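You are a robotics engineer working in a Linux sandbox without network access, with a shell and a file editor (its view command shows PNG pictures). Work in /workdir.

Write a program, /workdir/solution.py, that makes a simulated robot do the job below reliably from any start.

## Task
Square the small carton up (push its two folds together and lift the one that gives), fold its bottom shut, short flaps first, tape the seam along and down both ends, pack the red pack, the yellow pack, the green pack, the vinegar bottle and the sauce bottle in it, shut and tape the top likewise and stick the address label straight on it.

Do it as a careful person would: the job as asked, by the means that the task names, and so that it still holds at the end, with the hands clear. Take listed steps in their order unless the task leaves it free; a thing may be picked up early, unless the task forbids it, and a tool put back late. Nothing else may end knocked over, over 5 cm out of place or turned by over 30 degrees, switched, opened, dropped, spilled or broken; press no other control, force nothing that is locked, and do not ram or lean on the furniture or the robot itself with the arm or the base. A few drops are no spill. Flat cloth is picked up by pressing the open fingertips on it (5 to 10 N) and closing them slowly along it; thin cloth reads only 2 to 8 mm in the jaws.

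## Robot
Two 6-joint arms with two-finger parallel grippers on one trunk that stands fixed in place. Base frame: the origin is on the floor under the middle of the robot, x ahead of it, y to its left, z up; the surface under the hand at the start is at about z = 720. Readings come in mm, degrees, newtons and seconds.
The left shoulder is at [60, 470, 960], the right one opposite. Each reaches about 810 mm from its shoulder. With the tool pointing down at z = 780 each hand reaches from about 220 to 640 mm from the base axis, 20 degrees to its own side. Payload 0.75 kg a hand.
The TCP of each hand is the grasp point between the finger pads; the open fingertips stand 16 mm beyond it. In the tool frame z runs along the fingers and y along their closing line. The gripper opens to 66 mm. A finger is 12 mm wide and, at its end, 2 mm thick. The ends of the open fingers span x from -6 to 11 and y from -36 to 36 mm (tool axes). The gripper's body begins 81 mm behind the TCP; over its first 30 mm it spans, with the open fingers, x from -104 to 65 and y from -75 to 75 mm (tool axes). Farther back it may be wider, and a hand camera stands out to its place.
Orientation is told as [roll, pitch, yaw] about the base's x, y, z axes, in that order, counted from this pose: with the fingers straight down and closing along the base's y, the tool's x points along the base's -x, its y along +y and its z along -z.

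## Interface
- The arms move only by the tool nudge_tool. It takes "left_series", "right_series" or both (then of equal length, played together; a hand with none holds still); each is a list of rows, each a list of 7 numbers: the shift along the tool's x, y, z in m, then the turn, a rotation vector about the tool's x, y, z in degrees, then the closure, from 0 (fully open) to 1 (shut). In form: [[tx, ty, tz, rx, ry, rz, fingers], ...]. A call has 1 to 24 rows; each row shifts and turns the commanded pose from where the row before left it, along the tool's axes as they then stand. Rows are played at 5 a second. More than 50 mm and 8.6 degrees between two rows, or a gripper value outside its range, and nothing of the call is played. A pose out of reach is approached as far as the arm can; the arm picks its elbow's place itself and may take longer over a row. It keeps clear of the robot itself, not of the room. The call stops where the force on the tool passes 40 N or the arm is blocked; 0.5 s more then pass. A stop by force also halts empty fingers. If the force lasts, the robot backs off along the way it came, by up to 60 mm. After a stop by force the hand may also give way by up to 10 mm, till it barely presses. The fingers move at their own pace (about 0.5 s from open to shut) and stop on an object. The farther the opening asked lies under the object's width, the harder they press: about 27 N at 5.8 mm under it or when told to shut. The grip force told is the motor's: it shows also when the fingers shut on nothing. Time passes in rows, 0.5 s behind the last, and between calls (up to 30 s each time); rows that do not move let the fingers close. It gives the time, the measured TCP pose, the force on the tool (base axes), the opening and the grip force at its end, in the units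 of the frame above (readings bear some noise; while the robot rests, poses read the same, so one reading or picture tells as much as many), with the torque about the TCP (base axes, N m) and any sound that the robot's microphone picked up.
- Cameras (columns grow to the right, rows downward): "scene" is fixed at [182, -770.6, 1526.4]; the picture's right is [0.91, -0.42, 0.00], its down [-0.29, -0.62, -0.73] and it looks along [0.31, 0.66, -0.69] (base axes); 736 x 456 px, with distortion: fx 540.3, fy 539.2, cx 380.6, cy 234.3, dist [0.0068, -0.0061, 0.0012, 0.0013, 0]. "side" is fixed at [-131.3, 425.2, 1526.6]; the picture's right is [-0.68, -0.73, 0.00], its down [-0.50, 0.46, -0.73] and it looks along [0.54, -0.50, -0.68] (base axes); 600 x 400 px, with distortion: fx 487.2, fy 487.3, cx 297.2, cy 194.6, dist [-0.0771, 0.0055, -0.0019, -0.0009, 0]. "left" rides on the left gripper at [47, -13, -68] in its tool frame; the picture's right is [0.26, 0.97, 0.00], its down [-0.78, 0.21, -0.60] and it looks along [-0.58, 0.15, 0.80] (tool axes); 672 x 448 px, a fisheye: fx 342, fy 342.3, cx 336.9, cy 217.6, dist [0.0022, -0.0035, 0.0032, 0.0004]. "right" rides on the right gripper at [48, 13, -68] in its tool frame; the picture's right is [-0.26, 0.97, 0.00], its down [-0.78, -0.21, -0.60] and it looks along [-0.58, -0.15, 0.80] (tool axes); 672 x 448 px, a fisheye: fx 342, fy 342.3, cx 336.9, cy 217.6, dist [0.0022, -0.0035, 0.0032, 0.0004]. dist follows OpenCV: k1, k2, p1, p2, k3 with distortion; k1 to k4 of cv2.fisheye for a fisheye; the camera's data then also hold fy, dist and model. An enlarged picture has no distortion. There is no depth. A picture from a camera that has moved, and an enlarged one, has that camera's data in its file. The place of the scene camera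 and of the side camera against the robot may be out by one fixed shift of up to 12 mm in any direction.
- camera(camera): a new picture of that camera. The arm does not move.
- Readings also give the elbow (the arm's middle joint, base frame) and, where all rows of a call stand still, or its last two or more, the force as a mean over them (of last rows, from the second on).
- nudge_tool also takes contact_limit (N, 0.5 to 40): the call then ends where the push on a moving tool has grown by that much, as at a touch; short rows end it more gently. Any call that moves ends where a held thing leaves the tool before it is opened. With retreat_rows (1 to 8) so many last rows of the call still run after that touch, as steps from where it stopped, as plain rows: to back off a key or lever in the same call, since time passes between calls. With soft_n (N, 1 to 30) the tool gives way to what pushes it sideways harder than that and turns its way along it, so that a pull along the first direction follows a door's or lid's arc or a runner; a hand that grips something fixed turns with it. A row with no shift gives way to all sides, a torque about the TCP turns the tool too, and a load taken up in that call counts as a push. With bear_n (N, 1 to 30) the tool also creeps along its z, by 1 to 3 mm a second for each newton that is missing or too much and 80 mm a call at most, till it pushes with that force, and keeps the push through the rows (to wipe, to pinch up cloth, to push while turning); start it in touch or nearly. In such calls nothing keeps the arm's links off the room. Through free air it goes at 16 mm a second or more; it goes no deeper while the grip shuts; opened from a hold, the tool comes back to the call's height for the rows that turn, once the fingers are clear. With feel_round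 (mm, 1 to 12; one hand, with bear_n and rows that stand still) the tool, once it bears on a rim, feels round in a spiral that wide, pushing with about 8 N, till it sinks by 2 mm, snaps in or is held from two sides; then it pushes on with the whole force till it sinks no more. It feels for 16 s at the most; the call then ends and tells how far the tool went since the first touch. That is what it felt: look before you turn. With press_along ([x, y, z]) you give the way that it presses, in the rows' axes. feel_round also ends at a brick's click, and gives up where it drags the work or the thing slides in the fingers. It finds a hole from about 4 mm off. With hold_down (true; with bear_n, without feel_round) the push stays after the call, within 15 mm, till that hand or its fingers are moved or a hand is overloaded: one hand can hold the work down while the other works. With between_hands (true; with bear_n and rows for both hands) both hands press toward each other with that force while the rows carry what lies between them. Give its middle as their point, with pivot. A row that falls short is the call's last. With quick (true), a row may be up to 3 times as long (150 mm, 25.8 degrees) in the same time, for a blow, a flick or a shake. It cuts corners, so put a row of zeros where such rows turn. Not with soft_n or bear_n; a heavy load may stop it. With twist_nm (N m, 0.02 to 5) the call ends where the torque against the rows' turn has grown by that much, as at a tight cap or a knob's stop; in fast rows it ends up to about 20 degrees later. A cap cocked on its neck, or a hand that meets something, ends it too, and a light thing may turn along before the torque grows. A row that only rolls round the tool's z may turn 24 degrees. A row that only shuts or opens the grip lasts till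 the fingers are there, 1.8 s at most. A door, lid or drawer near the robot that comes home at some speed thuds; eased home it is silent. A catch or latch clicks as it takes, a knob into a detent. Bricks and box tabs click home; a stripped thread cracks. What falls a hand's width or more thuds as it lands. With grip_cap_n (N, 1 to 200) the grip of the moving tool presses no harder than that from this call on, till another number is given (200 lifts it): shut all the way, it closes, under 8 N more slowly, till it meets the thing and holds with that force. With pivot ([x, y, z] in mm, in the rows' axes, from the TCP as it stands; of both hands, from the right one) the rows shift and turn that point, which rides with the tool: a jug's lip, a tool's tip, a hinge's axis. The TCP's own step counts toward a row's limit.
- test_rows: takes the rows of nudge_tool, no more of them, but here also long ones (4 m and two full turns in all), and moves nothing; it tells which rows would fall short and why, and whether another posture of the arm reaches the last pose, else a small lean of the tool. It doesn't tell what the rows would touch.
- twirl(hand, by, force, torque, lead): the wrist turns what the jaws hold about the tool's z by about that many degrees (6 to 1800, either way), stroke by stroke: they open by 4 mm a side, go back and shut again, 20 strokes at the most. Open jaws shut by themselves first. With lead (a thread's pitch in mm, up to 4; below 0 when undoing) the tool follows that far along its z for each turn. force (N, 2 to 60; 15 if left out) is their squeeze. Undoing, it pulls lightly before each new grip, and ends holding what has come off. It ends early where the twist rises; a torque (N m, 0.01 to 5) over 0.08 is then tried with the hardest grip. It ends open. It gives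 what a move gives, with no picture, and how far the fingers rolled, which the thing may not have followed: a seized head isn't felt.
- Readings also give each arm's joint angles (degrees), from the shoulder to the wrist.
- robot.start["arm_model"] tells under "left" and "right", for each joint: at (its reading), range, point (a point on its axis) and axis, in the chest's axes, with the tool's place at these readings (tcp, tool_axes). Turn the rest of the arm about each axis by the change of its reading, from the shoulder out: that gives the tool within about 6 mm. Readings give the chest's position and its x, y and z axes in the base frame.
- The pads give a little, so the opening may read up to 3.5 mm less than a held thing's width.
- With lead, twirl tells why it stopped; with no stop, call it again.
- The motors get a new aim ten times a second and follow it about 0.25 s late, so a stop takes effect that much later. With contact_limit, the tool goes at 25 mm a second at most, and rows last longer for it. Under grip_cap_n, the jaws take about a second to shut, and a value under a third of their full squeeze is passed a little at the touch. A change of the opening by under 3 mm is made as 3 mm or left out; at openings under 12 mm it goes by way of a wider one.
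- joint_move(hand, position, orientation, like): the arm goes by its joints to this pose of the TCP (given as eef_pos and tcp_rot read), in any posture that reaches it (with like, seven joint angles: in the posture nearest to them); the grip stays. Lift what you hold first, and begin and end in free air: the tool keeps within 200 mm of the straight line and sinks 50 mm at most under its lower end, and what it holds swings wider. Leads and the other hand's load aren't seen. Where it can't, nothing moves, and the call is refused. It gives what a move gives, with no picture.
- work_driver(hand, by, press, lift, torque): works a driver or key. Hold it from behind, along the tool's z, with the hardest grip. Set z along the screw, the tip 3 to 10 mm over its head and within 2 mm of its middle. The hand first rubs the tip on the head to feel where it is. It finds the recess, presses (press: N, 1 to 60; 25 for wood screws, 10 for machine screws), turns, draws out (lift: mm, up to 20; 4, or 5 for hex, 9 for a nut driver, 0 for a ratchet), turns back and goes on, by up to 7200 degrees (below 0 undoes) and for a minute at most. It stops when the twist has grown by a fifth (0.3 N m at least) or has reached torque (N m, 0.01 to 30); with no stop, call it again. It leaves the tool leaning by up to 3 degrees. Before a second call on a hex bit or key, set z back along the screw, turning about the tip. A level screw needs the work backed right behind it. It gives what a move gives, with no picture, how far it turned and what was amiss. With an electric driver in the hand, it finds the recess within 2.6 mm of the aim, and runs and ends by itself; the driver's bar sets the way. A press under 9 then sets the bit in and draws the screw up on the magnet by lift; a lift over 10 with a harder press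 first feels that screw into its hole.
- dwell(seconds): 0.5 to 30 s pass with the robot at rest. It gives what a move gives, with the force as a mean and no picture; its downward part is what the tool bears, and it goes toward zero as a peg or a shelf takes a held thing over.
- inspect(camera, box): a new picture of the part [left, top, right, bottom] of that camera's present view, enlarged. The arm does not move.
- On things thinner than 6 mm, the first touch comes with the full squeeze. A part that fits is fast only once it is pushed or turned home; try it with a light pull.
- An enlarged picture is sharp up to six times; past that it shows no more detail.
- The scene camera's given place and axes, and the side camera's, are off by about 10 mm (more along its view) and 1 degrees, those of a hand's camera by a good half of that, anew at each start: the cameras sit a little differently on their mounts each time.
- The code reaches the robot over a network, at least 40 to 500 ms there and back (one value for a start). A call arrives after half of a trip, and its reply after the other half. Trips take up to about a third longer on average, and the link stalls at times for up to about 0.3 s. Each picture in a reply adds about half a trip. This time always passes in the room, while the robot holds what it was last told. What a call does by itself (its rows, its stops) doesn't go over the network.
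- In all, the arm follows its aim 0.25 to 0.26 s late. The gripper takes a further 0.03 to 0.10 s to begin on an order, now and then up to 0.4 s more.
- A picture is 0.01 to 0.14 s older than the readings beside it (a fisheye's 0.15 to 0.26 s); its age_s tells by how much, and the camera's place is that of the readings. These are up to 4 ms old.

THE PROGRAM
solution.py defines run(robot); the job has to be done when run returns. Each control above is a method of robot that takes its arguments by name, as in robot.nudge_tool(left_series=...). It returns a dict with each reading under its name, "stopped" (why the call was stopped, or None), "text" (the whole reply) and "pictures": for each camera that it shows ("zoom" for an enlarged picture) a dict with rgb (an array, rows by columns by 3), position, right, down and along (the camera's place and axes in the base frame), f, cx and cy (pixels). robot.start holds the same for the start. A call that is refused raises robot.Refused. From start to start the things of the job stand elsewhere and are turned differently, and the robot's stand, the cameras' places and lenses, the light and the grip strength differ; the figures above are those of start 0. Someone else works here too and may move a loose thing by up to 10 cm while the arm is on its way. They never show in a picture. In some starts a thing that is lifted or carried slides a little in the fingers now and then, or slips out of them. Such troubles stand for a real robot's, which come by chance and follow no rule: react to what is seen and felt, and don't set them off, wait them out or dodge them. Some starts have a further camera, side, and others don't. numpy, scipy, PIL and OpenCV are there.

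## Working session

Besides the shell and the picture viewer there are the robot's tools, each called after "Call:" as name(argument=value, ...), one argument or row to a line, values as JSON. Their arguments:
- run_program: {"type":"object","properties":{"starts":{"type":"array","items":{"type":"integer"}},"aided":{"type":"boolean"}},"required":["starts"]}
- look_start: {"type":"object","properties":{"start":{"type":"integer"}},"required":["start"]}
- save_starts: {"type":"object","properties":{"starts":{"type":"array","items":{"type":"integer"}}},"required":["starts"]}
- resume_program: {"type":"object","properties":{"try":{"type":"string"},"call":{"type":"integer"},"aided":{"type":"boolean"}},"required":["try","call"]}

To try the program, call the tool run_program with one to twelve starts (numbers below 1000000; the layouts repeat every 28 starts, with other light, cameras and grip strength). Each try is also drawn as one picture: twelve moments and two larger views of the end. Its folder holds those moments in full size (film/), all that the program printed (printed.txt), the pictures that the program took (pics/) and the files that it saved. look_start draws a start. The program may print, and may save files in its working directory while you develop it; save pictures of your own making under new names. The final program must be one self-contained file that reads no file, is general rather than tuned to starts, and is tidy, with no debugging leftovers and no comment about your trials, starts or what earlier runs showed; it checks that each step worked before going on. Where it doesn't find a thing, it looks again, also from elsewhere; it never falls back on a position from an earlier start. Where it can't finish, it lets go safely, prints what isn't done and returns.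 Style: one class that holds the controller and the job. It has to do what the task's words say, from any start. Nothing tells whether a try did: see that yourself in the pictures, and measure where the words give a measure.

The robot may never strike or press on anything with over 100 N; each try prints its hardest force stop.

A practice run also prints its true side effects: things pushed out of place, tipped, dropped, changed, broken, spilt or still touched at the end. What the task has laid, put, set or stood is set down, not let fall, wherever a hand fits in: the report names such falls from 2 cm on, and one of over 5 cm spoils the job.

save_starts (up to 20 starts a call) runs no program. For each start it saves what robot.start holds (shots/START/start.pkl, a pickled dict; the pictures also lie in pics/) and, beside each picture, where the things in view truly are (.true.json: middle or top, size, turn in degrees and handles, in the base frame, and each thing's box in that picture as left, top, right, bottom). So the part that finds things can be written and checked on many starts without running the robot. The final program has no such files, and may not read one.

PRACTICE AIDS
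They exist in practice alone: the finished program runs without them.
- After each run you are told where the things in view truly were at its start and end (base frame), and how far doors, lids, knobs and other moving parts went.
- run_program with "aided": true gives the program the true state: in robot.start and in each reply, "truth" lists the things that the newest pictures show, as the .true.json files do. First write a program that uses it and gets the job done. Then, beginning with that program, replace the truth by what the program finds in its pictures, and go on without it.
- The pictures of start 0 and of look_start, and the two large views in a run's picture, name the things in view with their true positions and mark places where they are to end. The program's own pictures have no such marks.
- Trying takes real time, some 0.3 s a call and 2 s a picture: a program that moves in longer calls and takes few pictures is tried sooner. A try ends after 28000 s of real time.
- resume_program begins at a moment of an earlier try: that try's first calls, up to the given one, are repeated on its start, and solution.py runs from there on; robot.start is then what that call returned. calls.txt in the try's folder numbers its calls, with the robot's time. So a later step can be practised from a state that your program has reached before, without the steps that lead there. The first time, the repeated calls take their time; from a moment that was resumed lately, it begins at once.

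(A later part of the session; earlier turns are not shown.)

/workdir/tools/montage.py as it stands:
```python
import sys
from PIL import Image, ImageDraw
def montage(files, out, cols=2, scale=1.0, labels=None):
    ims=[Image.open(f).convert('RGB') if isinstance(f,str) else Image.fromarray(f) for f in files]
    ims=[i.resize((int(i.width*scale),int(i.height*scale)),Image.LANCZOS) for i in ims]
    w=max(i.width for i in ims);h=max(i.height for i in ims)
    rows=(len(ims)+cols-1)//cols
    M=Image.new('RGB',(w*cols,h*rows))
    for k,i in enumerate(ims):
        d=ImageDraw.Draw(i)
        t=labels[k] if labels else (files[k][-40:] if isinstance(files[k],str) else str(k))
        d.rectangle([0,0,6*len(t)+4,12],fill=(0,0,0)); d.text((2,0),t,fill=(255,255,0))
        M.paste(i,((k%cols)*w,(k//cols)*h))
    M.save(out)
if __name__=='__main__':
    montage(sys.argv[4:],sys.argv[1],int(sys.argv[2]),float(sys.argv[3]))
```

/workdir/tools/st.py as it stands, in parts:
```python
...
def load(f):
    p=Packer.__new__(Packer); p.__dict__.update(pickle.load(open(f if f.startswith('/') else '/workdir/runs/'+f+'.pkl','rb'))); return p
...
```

```bash
cd /workdir; ls runs | tail -15; cmp solution.py final.py && echo same; wc -l solution.py; cat runs/109_start224/printed.txt; ls runs/109_start224
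```

```text
107_start212
107_start213
108_start208
109_start224
109_start225
109_start226
109_start227
109_start228
109_start229
109_start230
109_start231
109_start232
109_start233
109_start234
109_start235
same
2125 solution.py
Trouble in taping the top: a move ended early (stopped in row 4 (right hand): the held thing left the tool; the commanded pose is now the measured one)
The carton is packed, taped and labelled.
calls.txt
film
film.png
pics
printed.txt
solution.py
```

```bash
cd /workdir; cat src/m_tape.py
```

```text
    # ------------------------------------------------------------------ taping

    @staticmethod
    def gun_grip(lean):
        """Tool pose in the gun's frame. The gun's weight turns it in the jaws till its tail rests on the hand."""
        return pose((-42, -17, 25), axes((sin(lean), 0, -cos(lean)), y=-Y))

    @staticmethod
    def gun_on_box(way):
        """Poses of the gun in the box's level frame along rows of the roller's way."""
        way = np.asarray(way, float)
        return touching(np.outer(way[:, 0], X) + np.outer(way[:, 1], Z), rot(Y, way[:, 2]) @ rot(X, 90), ROLLER)

    @staticmethod
    def side_hold():
        """The left hand on the far flap, clear of the gun."""
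        inward = rot(Z, -58) @ X
        return touching((-15, 58, 70), axes(inward * tan(53) - Z, x=inward), END_TIP)

    def take_gun(self):
        """Picks the gun up with the right hand."""
        gun = self.hover('gun', {'right': pose(70 * Z) @ self.gun_grip(48)}, OPENING)
        self.settle({'right': gun @ self.gun_grip(48)})
        self.seize('right', 'gun', self.gun_grip(52), GUN_POINTS, (16, 28))
        self.load['right'] = (3.7, place(inv(self.gun_grip(52)), (30, -5, 29)))
        self.shift({'right': 40 * Z}, step=6)
        self.shift({'right': 60 * Z}, step=15)

    def roll_tape(self, box, way, until=None):
        """Runs the roller along a part of its way, or till a sound comes. True if it came.

        The left hand takes half of the thrust. Where the roller sinks in farther than planned or drifts
        aside, the way is shifted. Stretches on which no tape is heard to unwind are noted.
        """
        grip = self.taken['right'][2]
        roller, across = pose(place(inv(grip), ROLLER)), box[:3, 1]
        for stop in way:
            force, gun = self.firmness * box[:3, :3] @ [stop[3], 0, stop[4]], box @ self.gun_on_box([stop])[0]
            inward, self.heard = force / max(length(force), 5), ''
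            self.sunk *= force.any()
            target = pose(self.sunk * inward + self.aside * across + GUN_GIVE * (force @ gun[:3, 1]) * gun[:3, 1])
            target = within_reach('right', target @ gun @ grip, roller[:3, 3]) @ roller
            start = self.wanted('right') @ roller
            far = gap(start, target)[0]
            rows = max(3, int(far / (7 if force.any() else 16)))
            self.follow({'right': between(start, target, rows) @ inv(roller), 'left': [self.wanted('left')] * rows},
                        push={'right': (force, roller[:3, 3]), 'left': (-20 * Z - force * [0.5, 0.5, 0], TIP)})
            miss = (self.tool('right') @ roller - target)[:3, 3]
            self.sunk = np.clip(self.sunk + 0.7 * (length(force) > 5) * miss @ inward, -12, 12)
            self.aside = np.clip(self.aside - 0.4 * (self.aside + miss @ across), -6, 6)
            self.silence.append(0 if 'rip' in self.heard else self.silence[-1] + far)
            self.gunnote((np.array(stop), round(self.sunk)), box, grip)  # dev
            if until and until in self.heard:
                return True
        return False

    def sight_gun(self):
        """The left hand's camera, which looks along the seam, shows how the gun has shifted in the jaws."""
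        name, home, grip, least = self.taken['right']
        T, _, support = self.fit(name, self.photos('left'), self.tool('right') @ inv(grip), 0, (6, 1, 8, 1, 5, 0.5))
        print('   grip %.2f'%support,place(grip@inv(self.tool('right'))@T,ROLLER)-ROLLER,rotvec((grip@inv(self.tool('right'))@T)[:3,:3]))  # dev
        if support > 0.08:
            self.taken['right'] = (name, home, inv(T) @ self.tool('right'), least)

    def start_tape(self, box):
        """Presses the roller on the right end, under the seam, till the tape sticks there."""
        self.travel({'right': box @ self.gun_on_box(TAPE_WAY['show'])[0] @ self.taken['right'][2]})
        for _ in range(3):
            self.aside = 0.0
            self.roll_tape(box, TAPE_WAY['show'][1:])
            self.sight_gun()
            if self.roll_tape(box, TAPE_WAY['stick'], until='rip'):
                return
            self.roll_tape(box, TAPE_WAY['stick'][:1])
        raise Trouble('the tape does not stick')

    def tape_seam(self):
        """Holds the long flaps shut and tapes up one end, along the seam and down the other end.

        The tape rips off its roll as long as it sticks, and snaps when the gun is tipped onto its blade.
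        """
        self.bring_to_station()
        self.rest('left')
        self.take_gun()
        box = self.shut_flaps()
        self.start_tape(box)
        self.silence = [0.0]
        self.roll_tape(box, TAPE_WAY['up'] + TAPE_WAY['along'])
        self.shift({'left': 8 * Z}, rows=4, push={'left': NO_PUSH})
        self.shift({'left': 30 * Z}, opening={'left': 16})
        self.travel({'left': pose(35 * Z) @ box @ self.side_hold()})
        self.move({'left': box @ self.side_hold()}, rows=5)
        self.move({'left': box @ self.side_hold()}, rows=3, push={'left': (-20 * Z, TIP)})
        self.roll_tape(box, TAPE_WAY['on'] + TAPE_WAY['down'])
        unbroken = max(self.silence) < 85
        print('silence', round(max(self.silence)))  # dev
        self.roll_tape(box, TAPE_WAY['cut'], until='snap')
        self.roll_tape(box, TAPE_WAY['off'])
        self.shift({'left': 8 * Z}, rows=4, push={'left': NO_PUSH})
        self.shift({'left': 50 * Z})
        self.rest('left')
        for T in self.gun_on_box(TAPE_WAY['back']):
            self.move({'right': box @ T @ self.taken['right'][2]}, free=True)
        self.put_back('right')
        if not (unbroken and self.is_taped()):
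            self.firmness = 1.15
            raise Trouble('the tape does not lie along the seam and down both ends')

    def is_taped(self):
        """Looks at the box from both ends, for tape on the seam and on the upper 35 mm of each end."""
        yaw, views = yaw_of(self.things['box']), []
        for turn, far in ((0, 340), (25, 370)):
            bearings = {'left': yaw + 180 + turn, 'right': yaw - turn}
            views += self.look(self.things['box'][:3, 3] + 30 * Z, far, bearings, 42)
            if len(views) < 2 or not self.find_box(views, (40, 40)):
                views += self.look_for('box', *HANDS)
            box, shares = self.frame('box'), []
            for way, normal in ((((-100, 0, 70), (100, 0, 70)), Z), (((-112, 0, 62), (-112, 0, 33)), -X),
                                (((112, 0, 62), (112, 0, 33)), X)):
                points = place(box, along([way], 4)[0])
                facing = [view for view in views if unit(view['pose'][:3, 3] - points[0]) @ box[:3, :3] @ normal > 0.15]
                match = np.fmax.reduce(likeness(seen_at(facing, points), 'tape')) if facing else np.zeros(0)
                shares.append((np.sum(match > 0.15) + 0.1) / (np.sum(match >= 0) + 0.1))
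                self.tapenote(facing, box, way)  # dev
            print('taped', np.array(shares))  # dev
            if min(shares) > 0.7:
                return True
        return False
```

```bash
cd /workdir; for s in 224 226 235; do echo == $s; cat runs/109_start$s/printed.txt; wc -l runs/109_start$s/calls.txt; grep -n -i -E "left the tool|thud|stopp" runs/109_start$s/calls.txt | head; done; head -20 runs/109_start224/calls.txt
```

```text
== 224
Trouble in taping the top: a move ended early (stopped in row 4 (right hand): the held thing left the tool; the commanded pose is now the measured one)
The carton is packed, taped and labelled.
1039 runs/109_start224/calls.txt
== 226
Trouble in taping the bottom: a move ended early (stopped in row 1 (right hand): the held thing left the tool; the commanded pose is now the measured one)
Trouble in taping the bottom: a move ended early (stopped in row 7 (right hand): the held thing left the tool; the commanded pose is now the measured one)
The carton is packed, taped and labelled.
1097 runs/109_start226/calls.txt
== 235
Trouble in taping the top: a move ended early (stopped in row 7 (right hand): the held thing left the tool; the commanded pose is now the measured one)
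The carton is packed, taped and labelled.
1050 runs/109_start235/calls.txt
1 1.9 s nudge_tool
2 2.9 s nudge_tool
3 3.8 s nudge_tool
4 4.0 s camera
5 4.4 s camera
6 8.2 s nudge_tool
7 9.2 s nudge_tool
8 10.2 s nudge_tool
9 10.4 s camera
10 10.8 s camera
11 16.6 s nudge_tool
12 17.5 s nudge_tool
13 18.4 s nudge_tool
14 19.4 s nudge_tool
15 19.6 s camera
16 20.0 s camera
17 23.7 s nudge_tool
18 24.6 s nudge_tool
19 25.6 s nudge_tool
20 25.8 s camera
```

```bash
cd /workdir; cat src/m_hold.py; cat src/m_job.py
```

```text
    # ------------------------------------------------------------------ holding things

    def seize(self, hand, name, grip, points, widths):
        """Shuts a hand on a thing. `grip` is the tool's pose in its frame; the jaws have to stop within `widths`."""
        self.drive({hand: [self.goal[hand]] * 5}, opening={hand: 0})
        self.note(('gripped', name, self.reply[hand + '_width']), [hand])  # dev
        if not widths[0] <= self.reply[hand + '_width'] <= widths[1]:
            self.drive({hand: [self.goal[hand]] * 4}, opening={hand: 36})
            raise Trouble(f'the {name} is not in the jaws')
        home = self.homes.pop(name, self.things.pop(name))
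        self.taken[hand], self.held[hand] = (name, home, grip, widths[0]), place(inv(grip), points)

    def put(self, hand, spot, height):
        """Brings what a hand holds down to a spot from a height, sets it down and draws the hand up again."""
        name, _, grip, _ = self.taken[hand]
        target = spot @ grip
        self.travel({hand: pose(height * Z) @ target})
        self.settle({hand: pose(height * Z) @ target})
        self.inhand(hand)  # dev
        self.move({hand: pose(22 * Z) @ target}, step=14, free=True)
        if self.lag(hand) > 9:
            raise Trouble(f'something is in the way of the {name}')
        self.settle({hand: pose(18 * Z) @ target})
        self.touch_down(hand)
        if self.has_lost(hand):
            raise Trouble(f'the {name} has slipped from the jaws')
        target[2, 3] = self.tool(hand)[2, 3] - 1
        self.load[hand] = NO_LOAD
        self.move({hand: target}, rows=2)
        self.note(('down', round(target[2, 3] - (spot @ grip)[2, 3])), [hand])  # dev
        self.drive({hand: [self.goal[hand]] * 4}, opening={hand: OPENING if name == 'gun' else 34})
        self.forget(hand, spot)
        self.move({hand: pose(24 * Z) @ target}, step=8)
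        self.move({hand: pose(max(60, height - 90) * Z) @ target}, step=20, free=True)

    def has_lost(self, hand):
        """Whether what a hand held is gone. It is then taken to lie under the hand."""
        name, home, grip, least = self.taken[hand]
        if self.reply[hand + '_width'] >= least:
            return False
        T = self.tool(hand) @ inv(grip)
        self.forget(hand, level(*T[:2, 3], TABLE, yaw_of(home if name == 'gun' else T)))
        self.homes[name] = home
        return True

    def forget(self, hand, spot):
        """Notes that what a hand held is now at a spot."""
        self.things[self.taken.pop(hand)[0]] = spot
        self.load[hand], self.held[hand] = NO_LOAD, np.zeros((0, 3))

    def put_back(self, hand):
        if not self.has_lost(hand):
            self.put(hand, self.taken[hand][1], 60)

    def let_go(self):
        """Ends all pushing, draws the hands back and sets down what they hold."""
        steps = [lambda: self.move({h: self.tool(h) for h in HANDS}, rows=3, push=dict.fromkeys(HANDS, NO_PUSH))]
        steps += [lambda h=h: self.draw_back(h) for h in HANDS]
        steps += [lambda h=h: self.put_back(h) for h in self.taken] + [lambda h=h: self.rest(h) for h in HANDS]
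        for step in steps:
            try:
                step()
            except Exception as trouble:
                print('While letting go:', trouble)

    def draw_back(self, hand):
        """Takes a hand out of close quarters by the straight way that gives most room."""
        T, bend = self.wanted(hand), np.sign(self.goal[hand][4])
        ways = [inverse(hand, between(T, pose(far * unit(way)) @ T, 8), bend)
                for far in (70, 35) for way in (Z - T[:3, 2], Z, -T[:3, 2], Z + SIDE[hand] * Y, Z - X)]
        ways = [way for way in ways if joint_room(way) > min(joint_room(self.goal[hand][None]), 1) - 1]
        if ways:
            rooms = [self.clearance({hand: way}, self.obstacles()).clip(max=25).sum() for way in ways]
            self.drive({hand: ways[np.argmax(rooms)]})
    # ------------------------------------------------------------------ the job

    def survey(self):
        """Looks over the table with both hand cameras, calibrates the arms from the pictures and finds the things."""
        views = []
        for postures in SURVEY:
            self.swing(dict(zip(HANDS, np.array(postures, float))))
            self.drive({h: [self.goal[h]] for h in HANDS})
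            views += self.photos(*HANDS)
        if self.calibrate(views) < 200:
            raise Trouble('the cameras show too little to calibrate the arms')
        for view in views:
            view['image'] = past_fingers(view, self.gains[view['hand']])
        self.find_all(views)

    def steps(self):
        """The parts of the job, and the things that each needs to look for anew if it has to be tried again."""
        return [('finding the things', self.survey, ()),
                ('squaring the carton up', self.square_up, ('flat carton', 'box')),
                ('standing it bottom up', lambda: self.stand_box(-1), ('box',)),
                ('folding the bottom', self.fold_flaps, ('flaps',)),
                ('taping the bottom', self.tape_seam, ('flaps', 'gun')),
                ('turning the carton upright', lambda: self.stand_box(1), ('box',)),
                *((f'packing the {name}', lambda name=name: self.pack(name), ('box', name)) for name in STOWAGE),
                ('folding the top', self.fold_flaps, ('flaps',)),
                ('taping the top', self.tape_seam, ('flaps', 'gun')),
                ('sticking the label on', self.stick_label, ('box',)),
                ('drawing the hands clear', self.rest, ())]

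    def look_again(self, name):
        """Looks for a thing anew; for the box's upper flaps, at all the angles at which they may have been left."""
        self.folds = [(0, 0), (55, 0), (87, 29), (87, 52), (90, 90)] if name == 'flaps' else []
        name = 'box' if self.folds else name
        if name in self.things:
            self.look_for(name, *(HANDS if name in ('flat carton', 'box') else
                                  ['left' if self.things[name][1, 3] > 0 else 'right']))
            self.rest()
        self.folds = []

    def attempt(self, title, step, needs):
        """Does a step; if it fails, lets go, looks again and tries anew. False if that is no use."""
        for again in range(4):
            try:
                for hand in list(self.taken):
                    self.put_back(hand)
                for name in needs if again else ():
                    self.look_again(name)
                step()
                return True
            except Exception as trouble:
                print(f'Trouble in {title}: {trouble}')
                self.let_go()
        return False

    def work(self):
        steps = self.steps()
        while steps and self.attempt(*steps[0]):
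            del steps[0]
        left = ', '.join(title for title, _, _ in steps)
        print(f'Not done: {left}.' if steps else 'The carton is packed, taped and labelled.')
```

View /workdir/runs/109_start224/film.png

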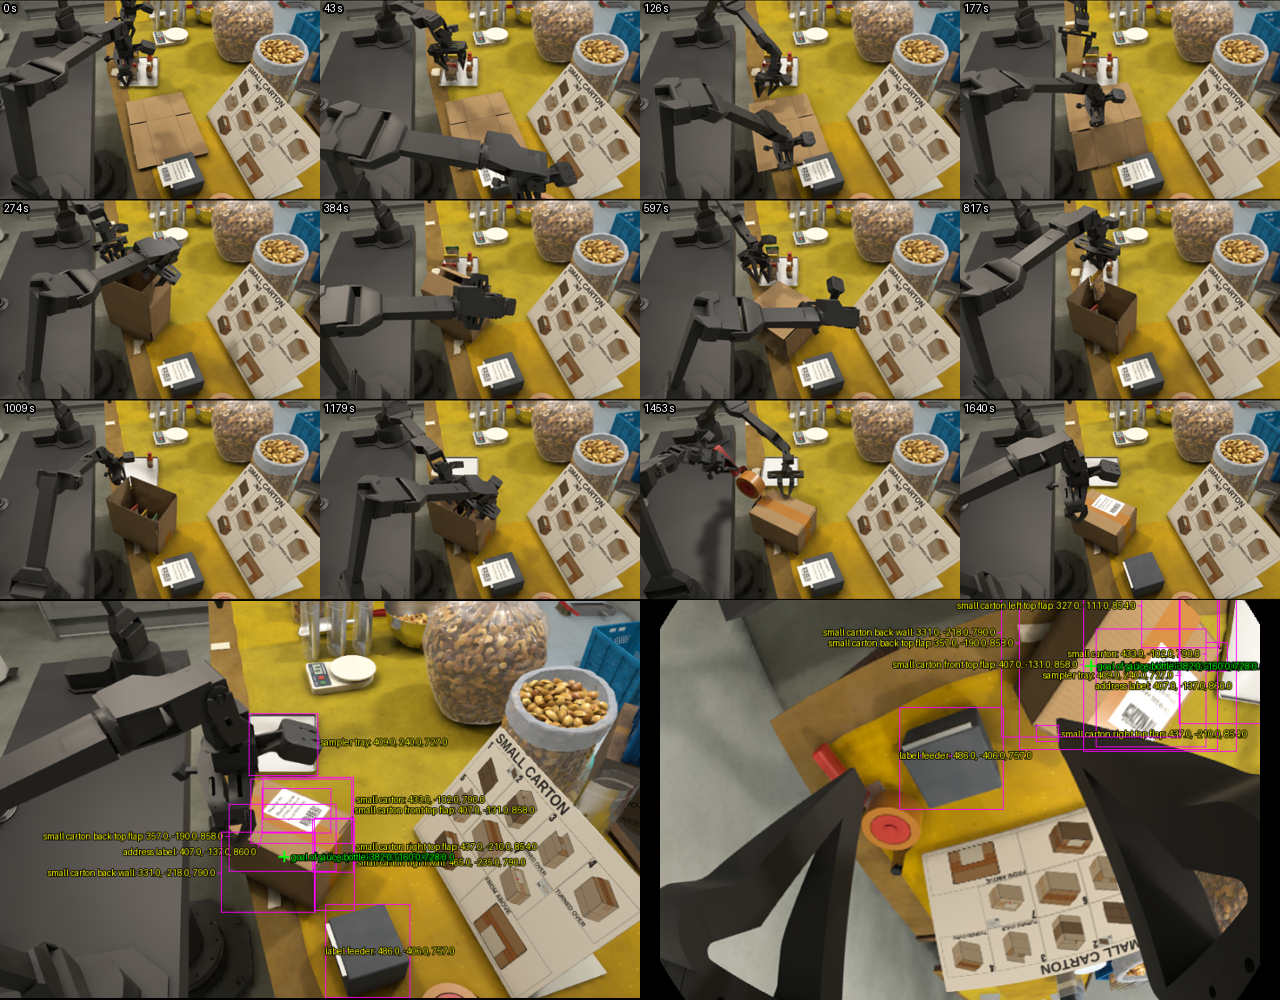

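```bash
cd /workdir; ls runs/109_start224/pics | wc -l; ls runs/109_start224/pics | grep png | tr '\n' ' '; echo; ls runs/109_start226/pics | grep png | tr '\n' ' '; echo; ls runs/109_start235/pics | grep png | tr '\n' ' '; echo;  ls runs/109_start225/pics | grep png | tr '\n' ' '
```

```text
166
000_left.png 000_right.png 000_scene.png 000_side.png 004_left.png 005_right.png 010_left.png 011_right.png 017_left.png 018_right.png 023_left.png 024_right.png 029_left.png 030_right.png 035_left.png 036_right.png 041_left.png 042_right.png 047_left.png 048_right.png 057_left.png 058_right.png 075_left.png 076_right.png 081_left.png 082_right.png 1011_left.png 1012_right.png 1016_right.png 1019_right.png 1027_right.png 1038_right.png 1099_right.png 137_left.png 139_right.png 146_left.png 147_right.png 175_left.png 176_right.png 183_left.png 184_right.png 263_left.png 264_right.png 270_right.png 285_left.png 299_left.png 367_left.png 368_right.png 374_left.png 375_right.png 398_left.png 399_right.png 406_left.png 407_right.png 432_left.png 433_right.png 439_left.png 479_right.png 493_left.png 518_left.png 553_right.png 565_left.png 592_left.png 623_right.png 639_left.png 670_left.png 701_right.png 714_left.png 739_left.png 772_right.png 784_left.png 812_left.png 813_right.png 891_left.png 892_right.png 897_right.png 912_left.png 913_right.png 917_right.png 920_right.png 928_right.png 941_left.png 953_left.png 
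000_left.png 000_right.png 000_scene.png 000_side.png 004_left.png 005_right.png 010_left.png 011_right.png 017_left.png 018_right.png 023_left.png 024_right.png 029_left.png 030_right.png 035_left.png 036_right.png 041_left.png 042_right.png 047_left.png 048_right.png 055_left.png 056_right.png 075_left.png 076_right.png 081_left.png 082_right.png 1004_left.png 1067_left.png 1068_right.png 1072_right.png 1075_right.png 1085_right.png 1094_right.png 1157_right.png 135_left.png 136_right.png 143_left.png 144_right.png 172_left.png 173_right.png 178_left.png 179_right.png 256_left.png 257_right.png 263_right.png 280_left.png 281_right.png 286_right.png 289_right.png 297_right.png 311_left.png 312_right.png 316_right.png 320_right.png 327_right.png 339_left.png 353_left.png 419_left.png 420_right.png 426_left.png 427_right.png 449_left.png 450_right.png 457_left.png 458_right.png 481_left.png 482_right.png 490_left.png 531_right.png 547_left.png 575_left.png 615_right.png 628_left.png 654_left.png 692_right.png 709_left.png 733_left.png 771_right.png 787_left.png 814_left.png 851_right.png 867_left.png 897_left.png 898_right.png 975_left.png 976_right.png 982_right.png 991_left.png 
000_left.png 000_right.png 000_scene.png 000_side.png 004_left.png 005_right.png 010_left.png 011_right.png 017_left.png 018_right.png 023_left.png 024_right.png 029_left.png 030_right.png 035_left.png 036_right.png 041_left.png 042_right.png 047_left.png 048_right.png 058_left.png 059_right.png 078_left.png 079_right.png 085_left.png 086_right.png 1017_left.png 1018_right.png 1023_right.png 1026_right.png 1033_right.png 1044_right.png 1110_right.png 139_left.png 140_right.png 146_left.png 147_right.png 175_left.png 176_right.png 181_left.png 182_right.png 259_left.png 260_right.png 268_left.png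 269_right.png 291_left.png 292_right.png 298_right.png 309_left.png 324_left.png 389_left.png 390_right.png 397_left.png 398_right.png 420_left.png 421_right.png 426_left.png 427_right.png 449_left.png 450_right.png 456_left.png 491_right.png 509_left.png 533_left.png 564_right.png 576_left.png 601_left.png 640_right.png 659_left.png 682_left.png 710_right.png 723_left.png 747_left.png 785_right.png 797_left.png 822_left.png 823_right.png 893_left.png 894_right.png 899_right.png 913_left.png 914_right.png 918_right.png 921_right.png 930_right.png 943_left.png 956_left.png 
000_left.png 000_right.png 000_scene.png 000_side.png 004_left.png 005_right.png 011_left.png 012_right.png 018_left.png 019_right.png 024_left.png 025_right.png 030_left.png 031_right.png 036_left.png 037_right.png 042_left.png 043_right.png 048_left.png 049_right.png 053_right.png 057_right.png 064_left.png 065_right.png 085_left.png 086_right.png 094_left.png 095_right.png 1002_left.png 1070_left.png 1071_right.png 1075_right.png 1078_right.png 1084_right.png 1096_right.png 1160_right.png 147_left.png 148_right.png 154_left.png 155_right.png 181_left.png 182_right.png 190_left.png 191_right.png 268_left.png 269_right.png 276_right.png 285_left.png 299_left.png 363_left.png 364_right.png 371_left.png 372_right.png 395_left.png 396_right.png 402_left.png 403_right.png 430_left.png 431_right.png 439_left.png 483_right.png 516_right.png 528_left.png 556_left.png 598_right.png 636_right.png 648_left.png 676_left.png 706_right.png 732_right.png 746_left.png 771_left.png 800_right.png 811_left.png 835_left.png 865_right.png 877_left.png 901_left.png 902_right.png 974_left.png 975_right.png 980_right.png 988_left.png 
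```

```bash
cd /workdir; cat src/m_control.py; grep -n "TAPE_WAY" -A28 src/b_const.py | head -80
```

```text
    def __init__(self, robot):
        self.robot = robot
        self.reply = robot.start
        self.heard = ''
        self.zero = {h: np.zeros(6) for h in HANDS}
        self.mount = {h: np.eye(4) for h in HANDS}
        self.gains = {h: np.ones(3) for h in HANDS}
        self.bias = {h: np.zeros(6) for h in HANDS}
        self.load = dict.fromkeys(HANDS, NO_LOAD)
        self.opening = {h: OPENING for h in HANDS}
        self.held = {h: np.zeros((0, 3)) for h in HANDS}
        self.things, self.shapes, self.taken, self.homes = {}, dict(SHAPES), {}, {}
        self.shear, self.flaps, self.rolls, self.folds, self.support = 0.0, np.zeros((2, 4)), [0], [], 0.0
        self.sunk, self.aside, self.silence, self.firmness, self.laying = 0.0, 0.0, [0.0], 1.0, None
        self.seat, self.aim, self.surety, self.goal, self.sense, self.push = {}, {}, {}, {}, {}, {}
        for hand in HANDS:
            self.restart(hand)

    # ------------------------------------------------------------------ arms

    def read_pose(self, hand):
        turn = Rotation.from_euler('xyz', self.reply[hand + '_tcp_rot'], degrees=True).as_matrix()
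        return pose(self.reply[hand + '_eef_pos'], turn * [-1, 1, -1])

    def joints(self, hand):
        """True joint angles: the readings, sharpened by the pose reading, plus the zero errors."""
        q = np.delete(np.array(self.reply[hand + '_joint angles'], float), 2)
        T, read = forward(hand, q), self.read_pose(hand)
        miss = np.r_[read[:3, 3] - T[:3, 3], rotvec(read[:3, :3] @ T[:3, :3].T)]
        J = jacobian(hand, q)
        return q + np.linalg.solve(J.T @ J + 0.05 * np.eye(6), J.T @ miss) + self.zero[hand]

    def tool(self, hand):
        return forward(hand, self.joints(hand))

    def wanted(self, hand):
        return forward(hand, self.goal[hand])

    def restart(self, hand):
        """Takes the measured pose as the commanded one, as the robot does after a stop."""
        self.aim[hand] = self.read_pose(hand)
        self.surety[hand] = np.diag([1e-4] * 3 + [0.02] * 3)
        self.goal[hand] = self.joints(hand)
        self.sense[hand] = np.zeros(6)
        self.push[hand] = NO_PUSH

    def give(self, hand, q, force, point):
        """Joint offsets at which the soft joints exert a force at a point of the tool."""
        J = np.degrees(jacobian(hand, q, place(forward(hand, q), point))[..., :3, :]) / 1000
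        return np.degrees(np.einsum('...ij,...i->...j', J, force) / STIFFNESS)

    def shortfall(self, hand, directions):
        """The added force that would take out what the tool lags along some directions."""
        q, point, D = self.goal[hand], self.push[hand][1], np.atleast_2d(directions)
        lag = place(self.wanted(hand), point) - place(self.tool(hand), point)
        softness = D @ jacobian(hand, q, place(self.wanted(hand), point))[:3] @ self.give(hand, q, D, point).T
        return np.linalg.solve(softness, D @ lag) @ D

    def strength(self, hand, q, force, point):
        """How many times a force the arm can exert before its command lies too far beyond the tool."""
        beyond = np.einsum('...ij,...j->...i', jacobian(hand, q)[..., :3, :], self.give(hand, q, force, point))
        return 50 / np.maximum(length(beyond), 1e-3)

    def bearable(self, push):
        """Pushes scaled down alike to what the arms can exert."""
        share = min(1, *(self.strength(h, self.goal[h], *p) for h, p in push.items()))
        return {h: (share * force, point) for h, (force, point) in push.items()}

    def commands(self, hand, path, push, free):
        """Joint commands that make up for dead band, sag, load and the push along a path."""
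        last, sense, senses = self.joints(hand) if free else self.goal[hand], self.sense[hand], []
        for q in path:
            sense, last = np.clip(sense + (q - last) / 0.15, -1, 1), q
            senses.append(sense)
        k = np.arange(1, len(path) + 1)[:, None] / len(path)
        weight, middle = self.load[hand]
        before = self.give(hand, path, *self.push[hand])
        offset = before + k * (self.give(hand, path, *push) - before) + self.give(hand, path, weight * Z, middle)
        self.goal[hand], self.sense[hand], self.push[hand] = path[-1], sense, push
        return path + DEAD_BAND * senses - sag(hand, path) - self.bias[hand] - self.zero[hand] + offset

    def drive(self, paths, opening=None, push=None, free=False, **options):
        """Plays joint paths of equal length. Openings and pushes are reached at the end.

        In free air the arms learn their steady error.
        """
        opening, push, rows = opening or {}, self.bearable(push) if push else {}, {}
        aims, widths = {}, {}
        for hand, path in paths.items():
            path = np.array(path, float)
            if np.isnan(path).any():
                raise Trouble(f'a pose is out of the {hand} arm\'s reach')
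            command = self.commands(hand, path, push.get(hand, self.push[hand]), free)
            aims[hand] = np.concatenate([[self.aim[hand]], forward(hand, np.clip(command, LOW + 0.3, HIGH - 0.3))])
            widths[hand] = np.broadcast_to(opening.get(hand, self.opening[hand]), len(path))
        sizes = np.max([np.maximum(d / 49, a / 8.4) for T in aims.values() for d, a in [gap(T[:-1], T[1:])]], axis=0)
        parts = np.maximum(np.ceil(sizes), 1).astype(int)
        for hand, T in aims.items():
            T = aims[hand] = np.concatenate([T[:1]] + [between(a, b, n) for a, b, n in zip(T, T[1:], parts)])
            steps = inv(T[:-1]) @ T[1:]
            widths[hand] = np.repeat(widths[hand], parts)
            closure = np.clip(1 - widths[hand] / OPENING, 0, 1)
            rows[hand] = np.column_stack([steps[:, :3, 3] / 1000, rotvec(steps[:, :3, :3]), closure])
        for first in range(0, parts.sum(), 24):
            last = min(first + 24, parts.sum())
            self.take(self.robot.nudge_tool(**{h + '_series': r[first:last].tolist() for h, r in rows.items()},
                                            **options))
            for hand in paths:
                self.aim[hand], self.opening[hand] = aims[hand][last], widths[hand][last - 1]
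            if self.reply['stopped'] or any('approached' in key for key in self.reply):
                for hand in paths:
                    self.restart(hand)
                if self.reply['stopped']:
                    raise Trouble(f"a move ended early ({self.reply['stopped']})")
                raise Barred('a move fell short')
        for hand in paths if free else ():
            self.learn(hand)

    def learn(self, hand):
        """Explains what a free arm misses its goal by: first as an error in the record of the commanded pose
        (rows are relative, so a wrong beginning stays), the rest as a steady error of each joint."""
        q = self.goal[hand]
        miss = self.joints(hand) - q
        if np.abs(miss[:3]).max() > 8:
            self.restart(hand)
            raise Barred(f'the {hand} arm has taken another posture')
        if np.abs(miss).max() < 2.5 and abs(q[4]) > 12:
            effect = inv(jacobian(hand, q, np.zeros(3)))
            self.surety[hand] = 0.9 * self.surety[hand] + effect.T @ effect
            step = np.linalg.solve(self.surety[hand], effect.T @ (miss + self.bias[hand]))
            self.aim[hand] = pose(step[:3], rot(step[3:])) @ self.aim[hand]
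            self.bias[hand] = self.bias[hand] + 0.4 * (miss - effect @ step)

    def take(self, reply):
        self.reply = reply
        self.heard += ''.join(line for line in reply['text'].split('\n') if line.startswith('heard'))

    def follow(self, poses, **options):
        """Plays tool poses, one row each."""
        self.drive({h: inverse(h, np.array(T), np.sign(self.goal[h][4])) for h, T in poses.items()}, **options)

    def move(self, targets, step=30.0, rows=1, **options):
        """Moves the tools straight to their targets, at most `step` mm a row."""
        gaps = [gap(self.wanted(h), T) for h, T in targets.items()]
        rows = max(rows, *(int(np.ceil(max(d / step, a / 5.5))) for d, a in gaps))
        self.follow({h: between(self.wanted(h), T, rows) for h, T in targets.items()}, **options)

    def shift(self, shifts, **options):
        self.move({h: pose(v) @ self.wanted(h) for h, v in shifts.items()}, **options)

    def swing(self, postures, opening=None):
        """Moves the arms straight in joint space, through free air."""
        rows = 2
        for hand, q in postures.items():
            k, before = np.linspace(0, 1, 41), {h: self.goal[h] for h in postures}
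            straight = np.flatnonzero(np.abs(before[hand][4] + k * (q[4] - before[hand][4]) - self.zero[hand][4]) < 11)
            if len(straight) and np.abs(q - before[hand]).max() > 0.1:
                first, last = k[max(straight[0] - 2, 0)], k[min(straight[-1] + 2, 40)]
                if first:
                    self.swing({h: a + first * (postures[h] - a) for h, a in before.items()})
                self.leap(hand, before[hand] + last * (q - before[hand]))
                return self.swing(postures, opening)
            T = forward(hand, np.linspace(before[hand], q, 21))
            d, a = gap(T[:-1], T[1:])
            rows = max(rows, int(np.ceil(20 * max(d.max() / 38, a.max() / 6.8))))
        self.drive({h: np.linspace(self.goal[h], q, rows + 1)[1:] for h, q in postures.items()}, opening, free=True)

    def leap(self, hand, q):
        """Moves an arm by its joints: where the wrist is straight, a pose does not tell them where to go."""
        command = self.commands(hand, q[None], self.push[hand], True)[0]
        T = forward(hand, command)
        angles = Rotation.from_matrix(T[:3, :3] * [-1, 1, -1]).as_euler('xyz', degrees=True)
        try:
            self.take(self.robot.joint_move(hand=hand, position=T[:3, 3].tolist(), orientation=angles.tolist(),
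                                            like=np.insert(command, 2, 0).tolist()))
        except self.robot.Refused as refusal:
            print('   REFUSED',hand,self.joints(hand),q,refusal)  # dev
            self.goal[hand] = self.joints(hand)
            raise Barred(refusal) from None
        self.aim[hand] = T
        print('   leap',hand,self.robot.n,q,self.joints(hand)-q)  # dev
        if self.reply['stopped']:
            self.restart(hand)
            raise Trouble(f"a move ended early ({self.reply['stopped']})")
31:TAPE_WAY = {'show': [(175, 135, 82, 0, 0), (152, 100, 82, 0, 0)],
32-            'stick': [(150, 12, 82, 0, 0), (134, 12, 82, 0, 0), (124, 12, 82, -6, 0), (124, 14, 82, -8, 0),
33-                      (124, 18, 82, -10, 0), (124, 24, 82, -12, 0)],
34-            'up': [(124, 56, 82, -8, 0), (124, 72, 82, -3, 0), (122, 88, 82, 0, 0), (98, 90, 82, 0, 0)],
35-            'along': [(97, 83, 82, 0, -7), (94, 83, 82, 0, -11), (67, 83, 81, 0, -11), (40, 83, 78, 0, -11)],
36-            'on': [(38, 83, 78, 0, -11), (5, 83, 67, 0, -11), (-30, 83, 56, 0, -11), (-62, 83, 47, 0, -10),
37-                   (-98, 83, 37, 0, -9), (-116, 83, 32, 0, -1), (-131, 70, 30, 0, 0)],
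38-            'down': [(-128, 58, 30, 1, 0), (-124, 55, 30, 7, 0), (-124, 52, 30, 8, 0), (-124, 6, 30, 8, 0)],
39-            'cut': [(-124, 8, 38, 7, 0), (-124, 10, 46, 7, 0), (-124, 12, 52, 8, 0), (-125, 12, 58, 9, 0)],
40-            'off': [(-142, 14, 52, 0, 0), (-146, 70, 54, 0, 0), (-136, 116, 62, 0, 0)],
41-            'back': [(0, 130, 72, 0, 0), (120, 140, 80, 0, 0)]}
42-# How far the roller gives across the handle (mm/N) as the gun shifts between the pads.
43-GUN_GIVE = 1.6
44-
45-# Where the goods stand in the box (u, w), their tilt as they are set down, and the right hand's grip on
46-# them (lean, offset). The gripper is nearly as long as the box and wider; so held, it clears the flaps.
47-STOWAGE = dict(zip(PACKS + BOTTLES, [(-53, -10, 9, 10, 27), (0, -10, 0, 10, 27), (53, -10, -9, 10, 27),
48-                                     (-21, 50, 0, 25, 0), (21, 50, 0, 25, 0)]))
```

```bash
cd /workdir; python3 tools/montage.py view/m.png 4 0.55 runs/109_start224/pics/{897,917,920,928}_right.png runs/109_start226/pics/{263,286,289,297}_right.png runs/109_start226/pics/{316,320,327}_right.png runs/109_start226/pics/339_left.png runs/109_start235/pics/{899,918,921,930}_right.png; python3 - <<'E'
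import json
for s,n in ((224,897),(224,912),(226,263),(226,280),(226,297),(226,311),(235,899),(235,913)):
    import glob
    f=glob.glob(f'/workdir/runs/109_start{s}/pics/{n}_*.json')[0]
    d=json.load(open(f)); print(s,n,{k:v for k,v in d.items() if k in('t','age_s','time','call')})
E
sed -n '835,865p' runs/109_start224/calls.txt
```

```text
224 897 {'age_s': 0.244}
224 912 {'age_s': 0.183}
226 263 {'age_s': 0.234}
226 280 {'age_s': 0.203}
226 297 {'age_s': 0.231}
226 311 {'age_s': 0.209}
235 899 {'age_s': 0.213}
235 913 {'age_s': 0.174}
835 1278.3 s camera
836 1278.7 s camera
837 1283.6 s nudge_tool
838 1289.2 s nudge_tool
839 1290.2 s nudge_tool
840 1291.1 s nudge_tool
841 1291.3 s camera
842 1294.7 s nudge_tool
843 1295.7 s nudge_tool
844 1297.4 s nudge_tool
845 1299.6 s nudge_tool
846 1301.5 s nudge_tool
847 1302.8 s nudge_tool
848 1305.2 s nudge_tool
849 1307.8 s nudge_tool
850 1309.0 s nudge_tool
851 1314.5 s nudge_tool
852 1316.4 s nudge_tool
853 1319.5 s nudge_tool
854 1320.4 s nudge_tool
855 1320.7 s camera
856 1321.0 s camera
857 1335.9 s nudge_tool
858 1340.5 s nudge_tool
859 1341.4 s nudge_tool
860 1341.6 s camera
861 1344.0 s nudge_tool
862 1345.0 s nudge_tool
863 1345.3 s camera
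864 1351.2 s nudge_tool
865 1352.4 s nudge_tool
```

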